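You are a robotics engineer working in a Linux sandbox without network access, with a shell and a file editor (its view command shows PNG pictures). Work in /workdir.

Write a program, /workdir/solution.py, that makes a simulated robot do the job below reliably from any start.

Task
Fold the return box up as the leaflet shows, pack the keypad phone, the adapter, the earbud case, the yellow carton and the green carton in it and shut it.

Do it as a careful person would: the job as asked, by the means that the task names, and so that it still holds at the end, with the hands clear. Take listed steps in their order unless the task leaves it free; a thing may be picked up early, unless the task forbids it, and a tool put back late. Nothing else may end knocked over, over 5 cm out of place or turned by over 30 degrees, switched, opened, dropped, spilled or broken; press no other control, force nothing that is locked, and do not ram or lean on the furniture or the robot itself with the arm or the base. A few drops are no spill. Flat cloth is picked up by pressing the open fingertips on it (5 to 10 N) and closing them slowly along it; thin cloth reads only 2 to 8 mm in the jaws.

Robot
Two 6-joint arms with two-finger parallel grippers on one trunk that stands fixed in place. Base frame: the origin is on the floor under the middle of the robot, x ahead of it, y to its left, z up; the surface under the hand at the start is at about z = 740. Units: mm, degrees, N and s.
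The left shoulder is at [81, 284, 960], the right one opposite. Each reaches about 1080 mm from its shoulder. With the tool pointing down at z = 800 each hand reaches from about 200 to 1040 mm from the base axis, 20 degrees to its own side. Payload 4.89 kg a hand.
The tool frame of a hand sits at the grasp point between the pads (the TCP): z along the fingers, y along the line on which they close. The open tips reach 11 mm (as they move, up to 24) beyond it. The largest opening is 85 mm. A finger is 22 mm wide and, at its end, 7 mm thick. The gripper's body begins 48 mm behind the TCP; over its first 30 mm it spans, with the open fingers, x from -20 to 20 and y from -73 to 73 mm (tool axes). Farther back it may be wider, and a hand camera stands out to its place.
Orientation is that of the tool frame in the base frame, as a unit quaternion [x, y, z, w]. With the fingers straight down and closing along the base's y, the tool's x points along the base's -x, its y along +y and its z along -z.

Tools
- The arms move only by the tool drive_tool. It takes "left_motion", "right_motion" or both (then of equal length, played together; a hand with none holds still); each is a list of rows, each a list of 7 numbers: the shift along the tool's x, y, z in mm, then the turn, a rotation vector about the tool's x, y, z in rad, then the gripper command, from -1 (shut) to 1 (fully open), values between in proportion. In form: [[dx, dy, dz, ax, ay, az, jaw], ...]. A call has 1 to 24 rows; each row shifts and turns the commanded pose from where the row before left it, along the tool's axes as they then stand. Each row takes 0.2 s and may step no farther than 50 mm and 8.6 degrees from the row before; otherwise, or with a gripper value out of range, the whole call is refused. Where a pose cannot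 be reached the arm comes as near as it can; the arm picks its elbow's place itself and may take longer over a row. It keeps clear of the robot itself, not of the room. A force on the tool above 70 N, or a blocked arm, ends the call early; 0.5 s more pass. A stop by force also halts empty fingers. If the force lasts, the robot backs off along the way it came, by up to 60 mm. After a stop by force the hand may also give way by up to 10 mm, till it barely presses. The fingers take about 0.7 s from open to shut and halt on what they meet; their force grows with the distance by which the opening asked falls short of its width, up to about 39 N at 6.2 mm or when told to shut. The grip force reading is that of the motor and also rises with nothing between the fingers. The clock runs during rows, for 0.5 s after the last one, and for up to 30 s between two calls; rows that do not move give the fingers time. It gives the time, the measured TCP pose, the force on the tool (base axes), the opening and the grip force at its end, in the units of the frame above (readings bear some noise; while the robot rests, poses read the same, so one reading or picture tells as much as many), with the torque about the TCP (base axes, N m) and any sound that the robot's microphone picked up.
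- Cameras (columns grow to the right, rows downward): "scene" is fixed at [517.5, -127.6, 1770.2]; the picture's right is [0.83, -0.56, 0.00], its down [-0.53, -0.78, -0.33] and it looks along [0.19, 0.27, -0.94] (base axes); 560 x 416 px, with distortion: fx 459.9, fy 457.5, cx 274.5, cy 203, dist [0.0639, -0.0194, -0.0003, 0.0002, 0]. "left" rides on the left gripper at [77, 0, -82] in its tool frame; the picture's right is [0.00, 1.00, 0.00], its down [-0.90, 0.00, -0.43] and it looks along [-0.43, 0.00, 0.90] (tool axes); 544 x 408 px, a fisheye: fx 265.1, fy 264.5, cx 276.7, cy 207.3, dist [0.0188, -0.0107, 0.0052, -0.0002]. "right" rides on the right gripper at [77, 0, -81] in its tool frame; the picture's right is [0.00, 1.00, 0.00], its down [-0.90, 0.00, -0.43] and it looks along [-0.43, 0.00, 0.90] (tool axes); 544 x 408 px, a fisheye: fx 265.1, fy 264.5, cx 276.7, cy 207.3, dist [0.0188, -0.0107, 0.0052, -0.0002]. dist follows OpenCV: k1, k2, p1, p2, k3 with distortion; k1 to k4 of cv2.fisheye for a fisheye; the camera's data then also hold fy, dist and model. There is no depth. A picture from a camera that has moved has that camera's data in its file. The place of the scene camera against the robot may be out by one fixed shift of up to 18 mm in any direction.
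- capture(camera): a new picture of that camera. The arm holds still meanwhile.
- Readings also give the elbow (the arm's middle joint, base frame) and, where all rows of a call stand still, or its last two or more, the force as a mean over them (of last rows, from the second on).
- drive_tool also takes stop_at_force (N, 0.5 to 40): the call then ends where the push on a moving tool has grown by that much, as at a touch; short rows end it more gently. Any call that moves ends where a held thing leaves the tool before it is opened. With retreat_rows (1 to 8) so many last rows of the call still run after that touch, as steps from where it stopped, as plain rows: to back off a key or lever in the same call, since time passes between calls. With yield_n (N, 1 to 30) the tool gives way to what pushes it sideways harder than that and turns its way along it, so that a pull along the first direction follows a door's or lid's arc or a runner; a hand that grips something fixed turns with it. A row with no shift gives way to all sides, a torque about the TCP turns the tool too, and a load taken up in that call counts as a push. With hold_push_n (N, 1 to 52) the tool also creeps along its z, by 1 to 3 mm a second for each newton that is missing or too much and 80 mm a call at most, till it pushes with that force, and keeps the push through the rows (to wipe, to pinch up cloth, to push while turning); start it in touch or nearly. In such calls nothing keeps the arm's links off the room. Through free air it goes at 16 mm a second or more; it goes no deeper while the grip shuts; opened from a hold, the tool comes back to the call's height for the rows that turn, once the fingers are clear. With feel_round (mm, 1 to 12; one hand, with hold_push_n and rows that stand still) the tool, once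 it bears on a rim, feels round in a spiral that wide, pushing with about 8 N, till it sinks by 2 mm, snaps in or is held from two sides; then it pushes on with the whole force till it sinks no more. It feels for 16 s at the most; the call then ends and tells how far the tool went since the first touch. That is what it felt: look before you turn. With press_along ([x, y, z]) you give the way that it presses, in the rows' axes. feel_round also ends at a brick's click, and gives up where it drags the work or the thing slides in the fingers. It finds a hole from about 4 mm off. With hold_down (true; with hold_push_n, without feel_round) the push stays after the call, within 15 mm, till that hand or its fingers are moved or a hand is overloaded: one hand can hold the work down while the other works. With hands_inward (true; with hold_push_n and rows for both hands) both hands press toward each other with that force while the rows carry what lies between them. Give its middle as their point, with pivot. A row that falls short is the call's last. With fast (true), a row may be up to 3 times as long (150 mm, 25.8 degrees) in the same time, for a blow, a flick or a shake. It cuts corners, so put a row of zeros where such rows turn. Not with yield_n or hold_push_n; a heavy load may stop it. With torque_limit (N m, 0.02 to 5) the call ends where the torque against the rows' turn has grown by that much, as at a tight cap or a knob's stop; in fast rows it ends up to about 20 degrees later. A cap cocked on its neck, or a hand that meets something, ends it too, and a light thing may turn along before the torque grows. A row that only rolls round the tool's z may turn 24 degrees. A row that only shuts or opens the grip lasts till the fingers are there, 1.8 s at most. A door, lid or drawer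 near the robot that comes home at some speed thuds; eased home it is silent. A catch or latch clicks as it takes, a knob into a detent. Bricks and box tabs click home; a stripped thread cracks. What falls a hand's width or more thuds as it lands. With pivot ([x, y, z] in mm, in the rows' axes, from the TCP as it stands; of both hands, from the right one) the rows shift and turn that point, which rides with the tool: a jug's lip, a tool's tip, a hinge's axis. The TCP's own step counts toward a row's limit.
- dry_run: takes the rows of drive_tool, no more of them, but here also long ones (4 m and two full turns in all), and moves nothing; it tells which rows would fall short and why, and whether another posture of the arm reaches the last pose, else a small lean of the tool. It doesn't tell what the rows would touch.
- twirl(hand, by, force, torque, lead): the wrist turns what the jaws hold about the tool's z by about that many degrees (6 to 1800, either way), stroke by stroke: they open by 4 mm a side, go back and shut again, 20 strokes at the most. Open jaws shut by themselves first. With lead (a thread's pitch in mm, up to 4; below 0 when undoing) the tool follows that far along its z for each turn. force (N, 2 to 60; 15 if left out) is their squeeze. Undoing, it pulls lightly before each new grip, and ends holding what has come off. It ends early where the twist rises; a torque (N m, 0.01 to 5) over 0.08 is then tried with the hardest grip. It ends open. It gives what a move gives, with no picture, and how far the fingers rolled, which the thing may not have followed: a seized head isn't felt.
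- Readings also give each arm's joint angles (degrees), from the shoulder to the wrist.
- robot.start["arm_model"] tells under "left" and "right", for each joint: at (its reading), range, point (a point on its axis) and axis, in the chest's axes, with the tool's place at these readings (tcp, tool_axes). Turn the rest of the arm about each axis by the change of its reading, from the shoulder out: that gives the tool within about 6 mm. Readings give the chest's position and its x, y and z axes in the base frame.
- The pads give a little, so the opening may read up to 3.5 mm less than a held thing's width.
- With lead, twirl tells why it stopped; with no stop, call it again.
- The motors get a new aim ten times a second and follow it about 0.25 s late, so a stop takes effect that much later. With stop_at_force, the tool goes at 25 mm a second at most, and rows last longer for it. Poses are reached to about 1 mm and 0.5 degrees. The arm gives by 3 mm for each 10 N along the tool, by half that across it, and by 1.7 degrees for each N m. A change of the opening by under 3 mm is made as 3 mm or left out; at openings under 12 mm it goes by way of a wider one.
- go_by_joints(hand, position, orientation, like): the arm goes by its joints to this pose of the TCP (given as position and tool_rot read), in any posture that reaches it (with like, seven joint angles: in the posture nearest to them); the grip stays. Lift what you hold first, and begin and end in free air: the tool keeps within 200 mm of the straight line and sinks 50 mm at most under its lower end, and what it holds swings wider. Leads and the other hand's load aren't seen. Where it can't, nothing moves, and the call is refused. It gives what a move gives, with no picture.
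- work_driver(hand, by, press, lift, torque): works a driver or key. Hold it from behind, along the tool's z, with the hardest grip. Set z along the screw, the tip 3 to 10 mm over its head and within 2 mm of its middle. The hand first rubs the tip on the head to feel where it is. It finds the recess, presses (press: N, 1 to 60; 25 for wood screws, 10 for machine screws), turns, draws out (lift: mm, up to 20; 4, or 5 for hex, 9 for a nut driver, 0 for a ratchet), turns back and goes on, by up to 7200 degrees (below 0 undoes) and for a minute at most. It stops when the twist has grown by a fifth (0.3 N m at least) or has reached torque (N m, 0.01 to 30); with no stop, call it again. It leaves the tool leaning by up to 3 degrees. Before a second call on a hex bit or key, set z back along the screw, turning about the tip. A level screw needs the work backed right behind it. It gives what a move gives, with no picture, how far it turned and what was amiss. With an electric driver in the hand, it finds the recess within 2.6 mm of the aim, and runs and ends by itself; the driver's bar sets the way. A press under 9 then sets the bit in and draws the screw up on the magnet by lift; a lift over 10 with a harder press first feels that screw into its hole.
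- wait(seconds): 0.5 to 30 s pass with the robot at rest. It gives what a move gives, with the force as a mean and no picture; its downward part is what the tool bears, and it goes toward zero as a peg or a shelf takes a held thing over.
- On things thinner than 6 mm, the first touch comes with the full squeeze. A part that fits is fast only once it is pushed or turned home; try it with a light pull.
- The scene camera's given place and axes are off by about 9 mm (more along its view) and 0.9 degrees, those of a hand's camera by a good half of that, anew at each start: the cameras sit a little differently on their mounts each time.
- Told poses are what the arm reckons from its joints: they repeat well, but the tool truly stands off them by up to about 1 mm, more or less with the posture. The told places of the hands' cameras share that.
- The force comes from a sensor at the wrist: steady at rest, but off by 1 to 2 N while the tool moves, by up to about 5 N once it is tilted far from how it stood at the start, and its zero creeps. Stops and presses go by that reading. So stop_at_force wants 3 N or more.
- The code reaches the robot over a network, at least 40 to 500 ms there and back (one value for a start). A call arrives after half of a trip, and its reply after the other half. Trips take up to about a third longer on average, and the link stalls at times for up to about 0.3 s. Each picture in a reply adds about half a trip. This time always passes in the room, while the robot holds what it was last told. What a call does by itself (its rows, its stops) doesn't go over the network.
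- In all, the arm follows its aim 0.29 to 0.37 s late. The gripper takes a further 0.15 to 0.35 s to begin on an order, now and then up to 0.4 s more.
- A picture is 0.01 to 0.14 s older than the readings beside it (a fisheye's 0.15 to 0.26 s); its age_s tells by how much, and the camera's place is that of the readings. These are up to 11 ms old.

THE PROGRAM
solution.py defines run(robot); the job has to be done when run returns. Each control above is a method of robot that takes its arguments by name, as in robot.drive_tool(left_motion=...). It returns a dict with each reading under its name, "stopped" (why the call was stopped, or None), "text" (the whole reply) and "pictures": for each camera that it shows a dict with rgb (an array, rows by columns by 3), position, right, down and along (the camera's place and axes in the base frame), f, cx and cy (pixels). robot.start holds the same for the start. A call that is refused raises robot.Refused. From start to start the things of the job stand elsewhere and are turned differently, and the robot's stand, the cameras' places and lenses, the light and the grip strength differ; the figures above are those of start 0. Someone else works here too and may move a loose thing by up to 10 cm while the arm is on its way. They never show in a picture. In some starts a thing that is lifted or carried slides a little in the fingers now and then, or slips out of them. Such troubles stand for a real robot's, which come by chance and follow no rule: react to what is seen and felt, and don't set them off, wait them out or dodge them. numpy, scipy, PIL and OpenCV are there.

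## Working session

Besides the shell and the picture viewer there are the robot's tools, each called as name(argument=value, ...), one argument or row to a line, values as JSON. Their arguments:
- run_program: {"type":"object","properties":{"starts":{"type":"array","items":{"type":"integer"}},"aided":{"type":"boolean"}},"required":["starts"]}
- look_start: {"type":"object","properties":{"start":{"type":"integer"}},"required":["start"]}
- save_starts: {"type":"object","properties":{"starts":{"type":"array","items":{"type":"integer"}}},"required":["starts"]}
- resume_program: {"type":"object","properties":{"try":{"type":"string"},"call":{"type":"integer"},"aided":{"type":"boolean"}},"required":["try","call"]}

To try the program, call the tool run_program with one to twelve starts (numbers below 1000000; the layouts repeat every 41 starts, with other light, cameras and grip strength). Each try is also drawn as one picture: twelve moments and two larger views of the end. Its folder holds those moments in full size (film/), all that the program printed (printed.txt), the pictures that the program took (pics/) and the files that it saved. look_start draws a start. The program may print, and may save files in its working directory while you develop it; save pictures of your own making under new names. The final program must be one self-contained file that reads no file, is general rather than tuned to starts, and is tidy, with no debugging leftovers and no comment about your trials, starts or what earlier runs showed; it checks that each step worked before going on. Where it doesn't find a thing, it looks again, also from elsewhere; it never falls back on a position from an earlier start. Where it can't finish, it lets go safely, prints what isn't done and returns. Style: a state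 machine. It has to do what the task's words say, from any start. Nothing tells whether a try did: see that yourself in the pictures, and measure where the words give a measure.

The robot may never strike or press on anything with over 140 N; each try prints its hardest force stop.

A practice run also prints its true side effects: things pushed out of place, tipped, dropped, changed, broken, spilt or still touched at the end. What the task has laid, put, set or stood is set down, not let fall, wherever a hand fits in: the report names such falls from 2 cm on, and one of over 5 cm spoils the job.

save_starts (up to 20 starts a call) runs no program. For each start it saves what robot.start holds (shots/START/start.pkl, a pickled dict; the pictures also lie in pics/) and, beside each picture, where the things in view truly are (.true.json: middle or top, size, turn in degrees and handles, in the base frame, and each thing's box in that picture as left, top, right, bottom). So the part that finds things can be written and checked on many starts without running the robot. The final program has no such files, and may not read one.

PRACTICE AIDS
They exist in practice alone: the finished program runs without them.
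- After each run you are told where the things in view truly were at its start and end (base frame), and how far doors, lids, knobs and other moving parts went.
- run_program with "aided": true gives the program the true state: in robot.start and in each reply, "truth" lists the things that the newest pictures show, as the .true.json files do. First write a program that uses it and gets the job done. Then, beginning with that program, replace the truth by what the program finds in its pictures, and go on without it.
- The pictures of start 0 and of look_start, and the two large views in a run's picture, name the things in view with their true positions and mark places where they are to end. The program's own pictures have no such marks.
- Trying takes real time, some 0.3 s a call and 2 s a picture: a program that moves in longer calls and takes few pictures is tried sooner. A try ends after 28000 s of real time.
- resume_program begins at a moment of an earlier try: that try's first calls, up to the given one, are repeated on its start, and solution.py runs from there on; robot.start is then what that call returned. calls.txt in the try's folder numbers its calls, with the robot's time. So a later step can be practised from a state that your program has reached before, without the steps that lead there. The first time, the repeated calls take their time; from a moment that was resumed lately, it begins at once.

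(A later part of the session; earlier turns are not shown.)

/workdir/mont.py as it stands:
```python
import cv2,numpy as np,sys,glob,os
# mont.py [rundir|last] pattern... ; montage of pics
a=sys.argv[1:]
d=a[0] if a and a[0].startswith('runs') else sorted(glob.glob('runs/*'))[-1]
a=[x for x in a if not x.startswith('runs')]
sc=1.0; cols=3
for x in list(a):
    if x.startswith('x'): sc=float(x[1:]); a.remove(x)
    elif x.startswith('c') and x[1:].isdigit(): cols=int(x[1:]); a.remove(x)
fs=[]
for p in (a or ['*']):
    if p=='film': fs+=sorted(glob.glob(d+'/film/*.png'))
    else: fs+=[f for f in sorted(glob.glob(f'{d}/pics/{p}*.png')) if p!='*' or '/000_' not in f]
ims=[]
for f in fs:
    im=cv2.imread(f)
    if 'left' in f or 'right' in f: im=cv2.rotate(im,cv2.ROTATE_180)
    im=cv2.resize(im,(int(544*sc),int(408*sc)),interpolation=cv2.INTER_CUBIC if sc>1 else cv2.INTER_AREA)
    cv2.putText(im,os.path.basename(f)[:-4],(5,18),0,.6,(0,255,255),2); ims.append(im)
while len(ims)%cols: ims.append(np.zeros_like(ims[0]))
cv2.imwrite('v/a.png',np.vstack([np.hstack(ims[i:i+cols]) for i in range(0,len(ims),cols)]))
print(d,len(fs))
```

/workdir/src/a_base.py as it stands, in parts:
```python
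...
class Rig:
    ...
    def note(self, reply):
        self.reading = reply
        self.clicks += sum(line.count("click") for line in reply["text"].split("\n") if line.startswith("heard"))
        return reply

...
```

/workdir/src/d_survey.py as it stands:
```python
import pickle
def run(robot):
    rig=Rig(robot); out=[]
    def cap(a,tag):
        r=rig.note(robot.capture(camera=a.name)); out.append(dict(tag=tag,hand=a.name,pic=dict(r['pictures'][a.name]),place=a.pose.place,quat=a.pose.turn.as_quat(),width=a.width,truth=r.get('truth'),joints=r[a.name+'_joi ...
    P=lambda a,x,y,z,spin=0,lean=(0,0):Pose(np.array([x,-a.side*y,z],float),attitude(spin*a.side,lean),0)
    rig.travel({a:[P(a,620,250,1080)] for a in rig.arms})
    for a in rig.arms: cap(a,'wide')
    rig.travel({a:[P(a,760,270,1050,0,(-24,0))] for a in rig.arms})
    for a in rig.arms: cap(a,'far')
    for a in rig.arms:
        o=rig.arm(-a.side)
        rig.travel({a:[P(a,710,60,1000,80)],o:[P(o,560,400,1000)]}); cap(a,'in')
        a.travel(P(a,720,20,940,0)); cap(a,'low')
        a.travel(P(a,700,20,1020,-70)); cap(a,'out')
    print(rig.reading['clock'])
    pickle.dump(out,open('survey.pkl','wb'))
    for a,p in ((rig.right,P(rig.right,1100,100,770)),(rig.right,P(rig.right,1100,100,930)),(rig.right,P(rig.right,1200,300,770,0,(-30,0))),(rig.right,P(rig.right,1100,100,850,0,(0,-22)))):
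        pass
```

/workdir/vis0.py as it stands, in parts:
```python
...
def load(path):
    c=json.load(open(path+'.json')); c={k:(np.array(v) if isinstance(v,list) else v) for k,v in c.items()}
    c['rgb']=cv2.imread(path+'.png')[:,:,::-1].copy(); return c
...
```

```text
truly, at the start (base frame, mm): return box middle [775.0, -87.0, 741.0], turned -87.0 degrees; keypad phone middle [681.0, -302.0, 748.0], turned 166.0 degrees; return box inside top [777.0, -87.0, 743.0], turned -87.0 degrees; adapter middle [834.0, 284.0, 749.0], turned 14.0 degrees; earbud case middle [773.0, 188.0, 749.0], turned -149.0 degrees; yellow carton middle [988.0, -294.0, 749.0], turned 43.0 degrees; green carton middle [999.0, 141.0, 748.0], turned 115.0 degrees; return box right front ear middle [701.0, -234.0, 741.0], turned to 0.0 degrees (shut 90.0, open 0.0); return box left front ear middle [685.0, 50.0, 741.0], turned to 0.0 degrees (shut 90.0, open 0.0); return box right side middle [784.0, -229.0, 741.0], turned to 0.0 degrees (shut 90.0, open 0.0); return box inner wall middle [647.0, -95.0, 741.0], turned to -0.0 degrees (shut 90.0, open 0.0); return box wall top middle [671.0, -93.0, 741.0], turned to -0.0 degrees (shut 90.0, open 0.0); return box front wall middle [694.0, -92.0, 741.0], turned to -0.0 degrees (shut 90.0, open 0.0); return box left side middle [767.0, 55.0, 741.0], turned to 0.0 degrees (shut 90.0, open 0.0); return box right back ear middle [864.0, -224.0, 741.0], turned to 0.0 degrees (shut 90.0, open 0.0); return box left back ear middle [848.0, 59.0, 741.0], turned to 0.0 degrees (shut 90.0, open 0.0)
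truly, at the end (base frame, mm): return box middle [775.0, -87.0, 741.0], turned -87.0 degrees; keypad phone middle [681.0, -302.0, 748.0], turned 166.0 degrees; return box inside top [777.0, -87.0, 743.0], turned -87.0 degrees; adapter middle [834.0, 284.0, 749.0], turned 14.0 degrees; earbud case middle [773.0, 188.0, 749.0], turned -149.0 degrees; yellow carton middle [988.0, -294.0, 749.0], turned 43.0 degrees; green carton middle [999.0, 141.0, 748.0], turned 115.0 degrees; return box right front ear middle [701.0, -234.0, 741.0], turned to 0.0 degrees (shut 90.0, open 0.0); return box inner wall middle [647.0, -95.0, 741.0], turned to -0.0 degrees (shut 90.0, open 0.0); return box wall top middle [671.0, -93.0, 741.0], turned to -0.0 degrees (shut 90.0, open 0.0); return box right side middle [784.0, -229.0, 741.0], turned to 0.0 degrees (shut 90.0, open 0.0); return box front wall middle [694.0, -92.0, 741.0], turned to -0.0 degrees (shut 90.0, open 0.0); return box left front ear middle [685.0, 50.0, 741.0], turned to 0.0 degrees (shut 90.0, open 0.0); return box left side middle [767.0, 55.0, 741.0], turned to 0.0 degrees (shut 90.0, open 0.0); return box right back ear middle [864.0, -224.0, 741.0], turned to 0.0 degrees (shut 90.0, open 0.0); return box back wall middle [857.0, -83.0, 741.0], turned to -0.0 degrees (shut 90.0, open 0.0)
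truly, parts that move: return box right front ear turns from 90 (shut) to 0 (open) degrees: 0 at the start, 0 to 0 on the way, 0 at the end; return box left front ear turns from 90 (shut) to 0 (open) degrees: 0 at the start, 0 to 0 on the way, 0 at the end; return box right side turns from 90 (shut) to 0 (open) degrees: 0 at the start, 0 to 0 on the way, 0 at the end; return box inner wall turns from 90 (shut) to 0 (open) degrees: -0 at the start, -0 to -0 on the way, -0 at the end; return box wall top turns from 90 (shut) to 0 (open) degrees: -0 at the start, -0 to -0 on the way, -0 at the end; return box front wall turns from 90 (shut) to 0 (open) degrees: -0 at the start, -0 to -0 on the way, -0 at the end; return box left side turns from 90 (shut) to 0 (open) degrees: 0 at the start, 0 to 0 on the way, 0 at the end; return box right back ear turns from 90 (shut) to 0 (open) degrees: 0 at the start, 0 to 0 on the way, 0 at the end
Traceback (most recent call last):
  File "solution.py", line 259, in run
    for a in rig.arms: cap(a,'wide')
                       ~~~^^^^^^^^^^
  File "solution.py", line 256, in cap
    r=rig.note(robot.capture(camera=a.name)); out.append(dict(tag=tag,hand=a.name,pic=dict(r['pictures'][a.name]),place=a.pose.place,quat=a.pose.turn.as_quat(),width=a.width,truth=r.get('truth'),joints=r[a.name+'_joint angles']))
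                                                                                                                        ^^^^^^
  File "solution.py", line 120, in pose
    return Pose(np.array(reading[self.name + "_position"], float),
                         ~~~~~~~^^^^^^^^^^^^^^^^^^^^^^^^^
KeyError: 'left_position'

start 40: the program crashed; ended at 2 s after 2 calls; force stops 0; side effects: none; picture: runs/034_start40/film.png
truly, at the start (base frame, mm): return box middle [757.0, -116.0, 741.0], turned -74.0 degrees; keypad phone middle [808.0, -441.0, 748.0], turned 104.0 degrees; return box inside top [759.0, -115.0, 743.0], turned -74.0 degrees; adapter middle [958.0, 135.0, 749.0], turned 130.0 degrees; earbud case middle [866.0, 135.0, 749.0], turned -50.0 degrees; yellow carton middle [914.0, -326.0, 749.0], turned -10.0 degrees; green carton middle [713.0, 146.0, 748.0], turned -163.0 degrees; return box right front ear middle [717.0, -275.0, 741.0], turned to 0.0 degrees (shut 90.0, open 0.0); return box right side middle [797.0, -252.0, 741.0], turned to 0.0 degrees (shut 90.0, open 0.0); return box left front ear middle [639.0, -2.0, 741.0], turned to 0.0 degrees (shut 90.0, open 0.0); return box left side middle [718.0, 21.0, 741.0], turned to 0.0 degrees (shut 90.0, open 0.0); return box inner wall middle [634.0, -151.0, 741.0], turned to -0.0 degrees (shut 90.0, open 0.0); return box wall top middle [656.0, -145.0, 741.0], turned to -0.0 degrees (shut 90.0, open 0.0); return box front wall middle [679.0, -138.0, 741.0], turned to -0.0 degrees (shut 90.0, open 0.0); return box right back ear middle [874.0, -230.0, 741.0], turned to 0.0 degrees (shut 90.0, open 0.0); return box left back ear middle [796.0, 43.0, 741.0], turned to 0.0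 degrees (shut 90.0, open 0.0)
truly, at the end (base frame, mm): return box middle [757.0, -116.0, 741.0], turned -74.0 degrees; keypad phone middle [808.0, -441.0, 748.0], turned 104.0 degrees; return box inside top [759.0, -115.0, 743.0], turned -74.0 degrees; adapter middle [958.0, 135.0, 749.0], turned 130.0 degrees; earbud case middle [866.0, 135.0, 749.0], turned -50.0 degrees; yellow carton middle [914.0, -326.0, 749.0], turned -10.0 degrees; green carton middle [713.0, 146.0, 748.0], turned -163.0 degrees; return box inner wall middle [634.0, -151.0, 741.0], turned to -0.0 degrees (shut 90.0, open 0.0); return box right front ear middle [717.0, -275.0, 741.0], turned to 0.0 degrees (shut 90.0, open 0.0); return box wall top middle [656.0, -145.0, 741.0], turned to -0.0 degrees (shut 90.0, open 0.0); return box front wall middle [679.0, -138.0, 741.0], turned to -0.0 degrees (shut 90.0, open 0.0); return box right side middle [797.0, -252.0, 741.0], turned to 0.0 degrees (shut 90.0, open 0.0); return box left front ear middle [639.0, -2.0, 741.0], turned to 0.0 degrees (shut 90.0, open 0.0); return box left side middle [718.0, 21.0, 741.0], turned to 0.0 degrees (shut 90.0, open 0.0); return box right back ear middle [874.0, -230.0, 741.0], turned to 0.0 degrees (shut 90.0, open 0.0); return box back wall middle [836.0, -93.0, 741.0], turned to -0.0 degrees (shut 90.0, open 0.0)
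truly, parts that move: return box right front ear turns from 90 (shut) to 0 (open) degrees: 0 at the start, 0 to 0 on the way, 0 at the end; return box right side turns from 90 (shut) to 0 (open) degrees: 0 at the start, 0 to 0 on the way, 0 at the end; return box left front ear turns from 90 (shut) to 0 (open) degrees: 0 at the start, 0 to 0 on the way, 0 at the end; return box left side turns from 90 (shut) to 0 (open) degrees: 0 at the start, 0 to 0 on the way, 0 at the end; return box inner wall turns from 90 (shut) to 0 (open) degrees: -0 at the start, -0 to -0 on the way, -0 at the end; return box wall top turns from 90 (shut) to 0 (open) degrees: -0 at the start, -0 to -0 on the way, -0 at the end; return box front wall turns from 90 (shut) to 0 (open) degrees: -0 at the start, -0 to -0 on the way, -0 at the end; return box right back ear turns from 90 (shut) to 0 (open) degrees: 0 at the start, 0 to 0 on the way, 0 at the end
Traceback (most recent call last):
  File "solution.py", line 259, in run
    for a in rig.arms: cap(a,'wide')
                       ~~~^^^^^^^^^^
  File "solution.py", line 256, in cap
    r=rig.note(robot.capture(camera=a.name)); out.append(dict(tag=tag,hand=a.name,pic=dict(r['pictures'][a.name]),place=a.pose.place,quat=a.pose.turn.as_quat(),width=a.width,truth=r.get('truth'),joints=r[a.name+'_joint angles']))
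                                                                                                                        ^^^^^^
  File "solution.py", line 120, in pose
    return Pose(np.array(reading[self.name + "_position"], float),
                         ~~~~~~~^^^^^^^^^^^^^^^^^^^^^^^^^
KeyError: 'left_position'
```

```bash
cd /workdir && python - <<'E'
s=open('src/d_survey.py').read()
s=s.replace("r=rig.note(robot.capture(camera=a.name)); out","r=robot.capture(camera=a.name); print(list(r),r['text'][:300]); out").replace("joints=r[a.name","joints=rig.reading[a.name")
open('src/d_survey.py','w').write(s)
E
cat src/a_base.py src/d_survey.py > solution.py; rm -rf runs/034_*
```

```text
(no output)
```

run_program(
  starts=[0],
  aided=true,
)

```text
start 0: the program ran to its end; ended at 27 s after 18 calls; force stops 0; side effects: none; picture: runs/035_start0/film.png
truly, at the start (base frame, mm): return box middle [745.0, 21.0, 741.0], turned -62.0 degrees; keypad phone middle [725.0, -237.0, 748.0], turned -172.0 degrees; return box inside top [747.0, 22.0, 743.0], turned -62.0 degrees; adapter middle [917.0, 323.0, 749.0], turned 62.0 degrees; earbud case middle [616.0, 369.0, 749.0], turned 32.0 degrees; yellow carton middle [919.0, -208.0, 749.0], turned -59.0 degrees; green carton middle [785.0, 379.0, 748.0], turned 162.0 degrees; return box right front ear middle [740.0, -143.0, 741.0], turned to 0.0 degrees (shut 90.0, open 0.0); return box inner wall middle [632.0, -40.0, 741.0], turned to -0.0 degrees (shut 90.0, open 0.0); return box wall top middle [653.0, -29.0, 741.0], turned to -0.0 degrees (shut 90.0, open 0.0); return box front wall middle [674.0, -18.0, 741.0], turned to -0.0 degrees (shut 90.0, open 0.0); return box right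 side middle [813.0, -104.0, 741.0], turned to 0.0 degrees (shut 90.0, open 0.0); return box left back ear middle [748.0, 184.0, 741.0], turned to 0.0 degrees (shut 90.0, open 0.0); return box left lid wing middle [823.0, 213.0, 741.0], turned to 0.0 degrees (shut 90.0, open 0.0); return box left side middle [677.0, 146.0, 741.0], turned to 0.0 degrees (shut 90.0, open 0.0); return box left front ear middle [605.0, 106.0, 741.0], turned to 0.0 degrees (shut 90.0, open 0.0)
truly, at the end (base frame, mm): return box middle [745.0, 21.0, 741.0], turned -62.0 degrees; keypad phone middle [725.0, -237.0, 748.0], turned -172.0 degrees; return box inside top [747.0, 22.0, 743.0], turned -62.0 degrees; adapter middle [917.0, 323.0, 749.0], turned 62.0 degrees; earbud case middle [616.0, 369.0, 749.0], turned 32.0 degrees; yellow carton middle [919.0, -208.0, 749.0], turned -59.0 degrees; green carton middle [785.0, 379.0, 748.0], turned 162.0 degrees; return box front wall middle [674.0, -18.0, 741.0], turned to -0.0 degrees (shut 90.0, open 0.0); return box wall top middle [653.0, -29.0, 741.0], turned to -0.0 degrees (shut 90.0, open 0.0); return box inner wall middle [632.0, -40.0, 741.0], turned to -0.0 degrees (shut 90.0, open 0.0); return box right front ear middle [740.0, -143.0, 741.0], turned to 0.0 degrees (shut 90.0, open 0.0); return box back wall middle [817.0, 60.0, 741.0], turned to -0.0 degrees (shut 90.0, open 0.0); return box right side middle [813.0, -104.0, 741.0], turned to 0.0 degrees (shut 90.0, open 0.0); return box left front ear middle [605.0, 106.0, 741.0], turned to 0.0 degrees (shut 90.0, open 0.0); return box left side middle [677.0, 146.0, 741.0], turned to 0.0 degrees (shut 90.0, open 0.0); return box right back ear middle [884.0, -66.0, 741.0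], turned to 0.0 degrees (shut 90.0, open 0.0)
truly, parts that move: return box right front ear turns from 90 (shut) to 0 (open) degrees: 0 at the start, 0 to 0 on the way, 0 at the end; return box inner wall turns from 90 (shut) to 0 (open) degrees: -0 at the start, -0 to -0 on the way, -0 at the end; return box wall top turns from 90 (shut) to 0 (open) degrees: -0 at the start, -0 to -0 on the way, -0 at the end; return box front wall turns from 90 (shut) to 0 (open) degrees: -0 at the start, -0 to -0 on the way, -0 at the end; return box right side turns from 90 (shut) to 0 (open) degrees: 0 at the start, 0 to 0 on the way, 0 at the end; return box left back ear turns from 90 (shut) to 0 (open) degrees: 0 at the start, 0 to 0 on the way, 0 at the end; return box left lid wing turns from 90 (shut) to 0 (open) degrees: 0 at the start, 0 to 0 on the way, 0 at the end; return box left side turns from 90 (shut) to 0 (open) degrees: 0 at the start, 0 to 0 on the way, 0 at the end
['stopped', 'text', 'taken', 'truth', 'pictures'] taken
['stopped', 'text', 'taken', 'truth', 'pictures'] taken
['stopped', 'text', 'taken', 'truth', 'pictures'] taken
['stopped', 'text', 'taken', 'truth', 'pictures'] taken
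['stopped', 'text', 'taken', 'truth', 'pictures'] taken
['stopped', 'text', 'taken', 'truth', 'pictures'] taken
['stopped', 'text', 'taken', 'truth', 'pictures'] taken
['stopped', 'text', 'taken', 'truth', 'pictures'] taken
['stopped', 'text', 'taken', 'truth', 'pictures'] taken
['stopped', 'text', 'taken', 'truth', 'pictures'] taken
26.8
```

```bash
cd /workdir && python mont.py x0.7 c4 && ls runs/035_start0 runs/035_start0/pics && python -c "
import pickle
o=pickle.load(open('runs/035_start0/survey.pkl','rb'))
for v in o: print(v['tag'],v['hand'],v['place'],v['pic']['position'],v['joints'], v['pic']['age_s'])
"
```

```text
runs/035_start0 10
runs/035_start0:
calls.txt
film
film.png
pics
printed.txt
solution.py
survey.pkl

runs/035_start0/pics:
000_left.json
000_left.png
000_right.json
000_right.png
000_scene.json
000_scene.png
002_left.json
002_left.png
003_right.json
003_right.png
005_left.json
005_left.png
006_right.json
006_right.png
009_left.json
009_left.png
012_left.json
012_left.png
014_left.json
014_left.png
017_right.json
017_right.png
019_right.json
019_right.png
022_right.json
022_right.png
wide left [ 619.7  250.3 1079.6] [ 542.2  250.9 1161.1] [3.7, 11.1, 0.0, 87.1, 98.1, 90.2, 3.8] 0.243
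wide right [ 620.  -249.5 1080. ] [ 543.6 -249.5 1160.9] [3.7, 11.1, 0.0, 87.0, 98.1, 90.1, 3.8] 0.23
far left [ 760.1  269.7 1049.9] [ 656.   270.6 1092.9] [1.6, 19.9, 0.0, 89.3, 132.9, 90.7, 1.5] 0.245
far right [ 759.7 -270.3 1049.5] [ 656.4 -270.6 1092.4] [1.4, 19.7, 0.0, 89.6, 133.3, 90.4, 1.4] 0.212
in left [709.5  59.5 999.7] [ 695.2  136.5 1080.6] [18.6, 34.9, 0.0, 65.1, 100.3, 89.9, -61.4] 0.239
low left [719.7  20.2 940.6] [ 642.4   21.7 1022.3] [21.2, 41.2, 0.0, 63.0, 104.1, 90.0, 21.0] 0.242
out left [ 700.4   21.  1020.6] [ 673.4  -50.5 1102. ] [21.7, 36.4, 0.0, 59.5, 96.0, 90.0, 91.8] 0.231
in right [ 709.6  -59.9 1000.8] [ 696.9 -136.2 1081.6] [18.6, 35.0, 0.0, 64.6, 99.7, 89.9, -61.4] 0.205
low right [720.3 -20.2 940.8] [ 644.2  -20.6 1021.5] [21.2, 41.2, 0.0, 63.1, 104.4, 89.9, 21.2] 0.204
out right [ 700.6  -20.4 1019.7] [ 674.5   51.5 1101. ] [21.7, 36.5, 0.0, 59.4, 95.9, 89.8, 91.7] 0.21
```

View /workdir/v/a.png

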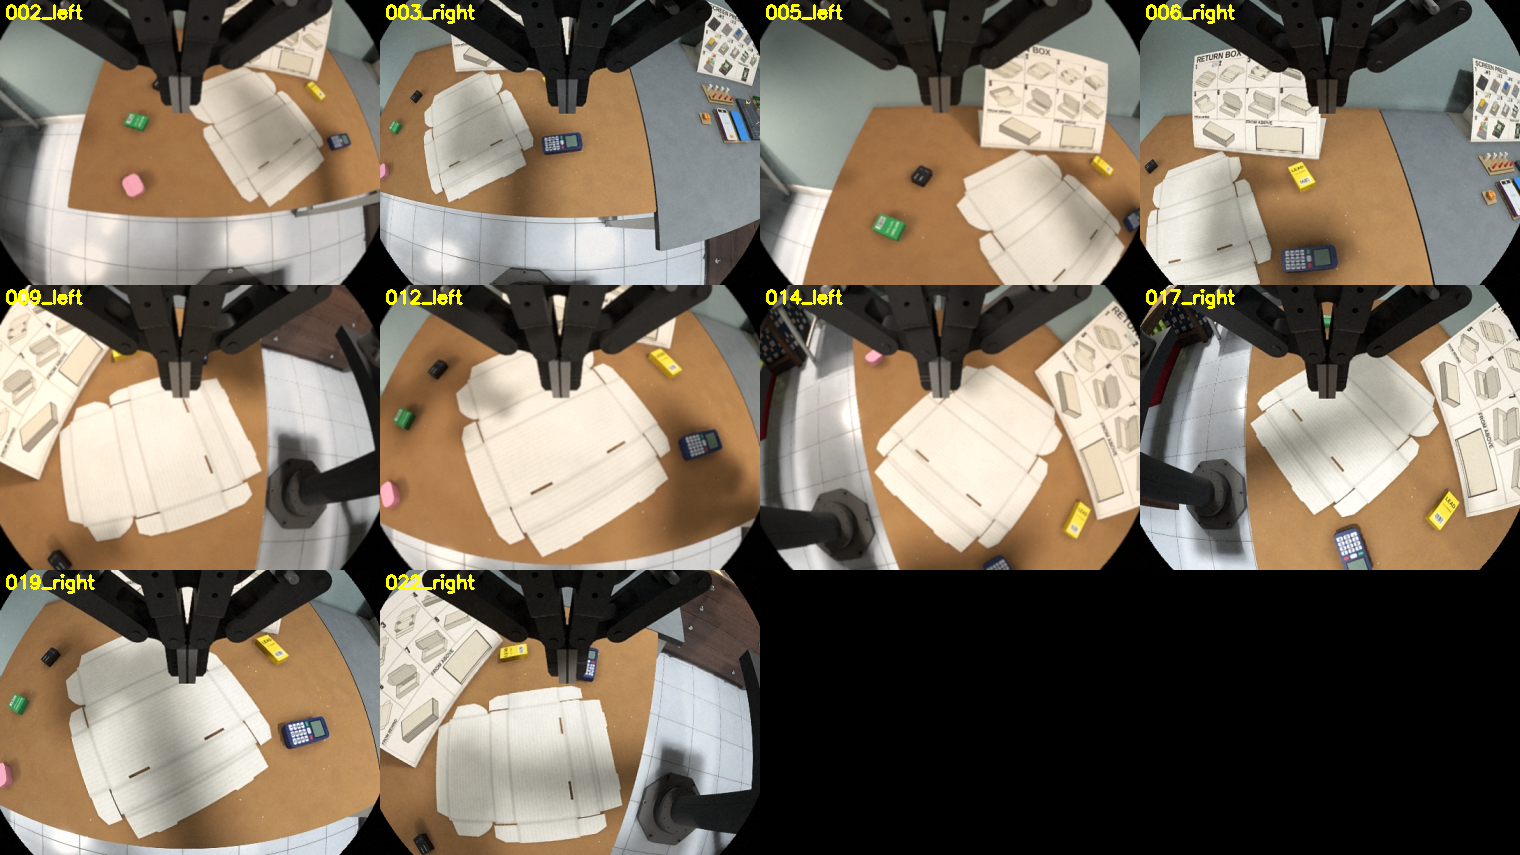

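```bash
cd /workdir && sed -i 's/ print(list(r),r\[.text.\]\[:300\]);//' src/d_survey.py && cat src/a_base.py src/d_survey.py > solution.py && python - <<'E'
import cv2,numpy as np
a=cv2.rotate(cv2.imread('runs/035_start0/pics/006_right.png'),cv2.ROTATE_180)[60:240,60:280]
b=cv2.rotate(cv2.imread('runs/035_start0/pics/005_left.png'),cv2.ROTATE_180)[55:235,300:520]
cv2.imwrite('v/a.png',cv2.resize(np.hstack([a,b]),None,fx=3.4,fy=3.4,interpolation=cv2.INTER_CUBIC))
E
```

```text
(no output)
```

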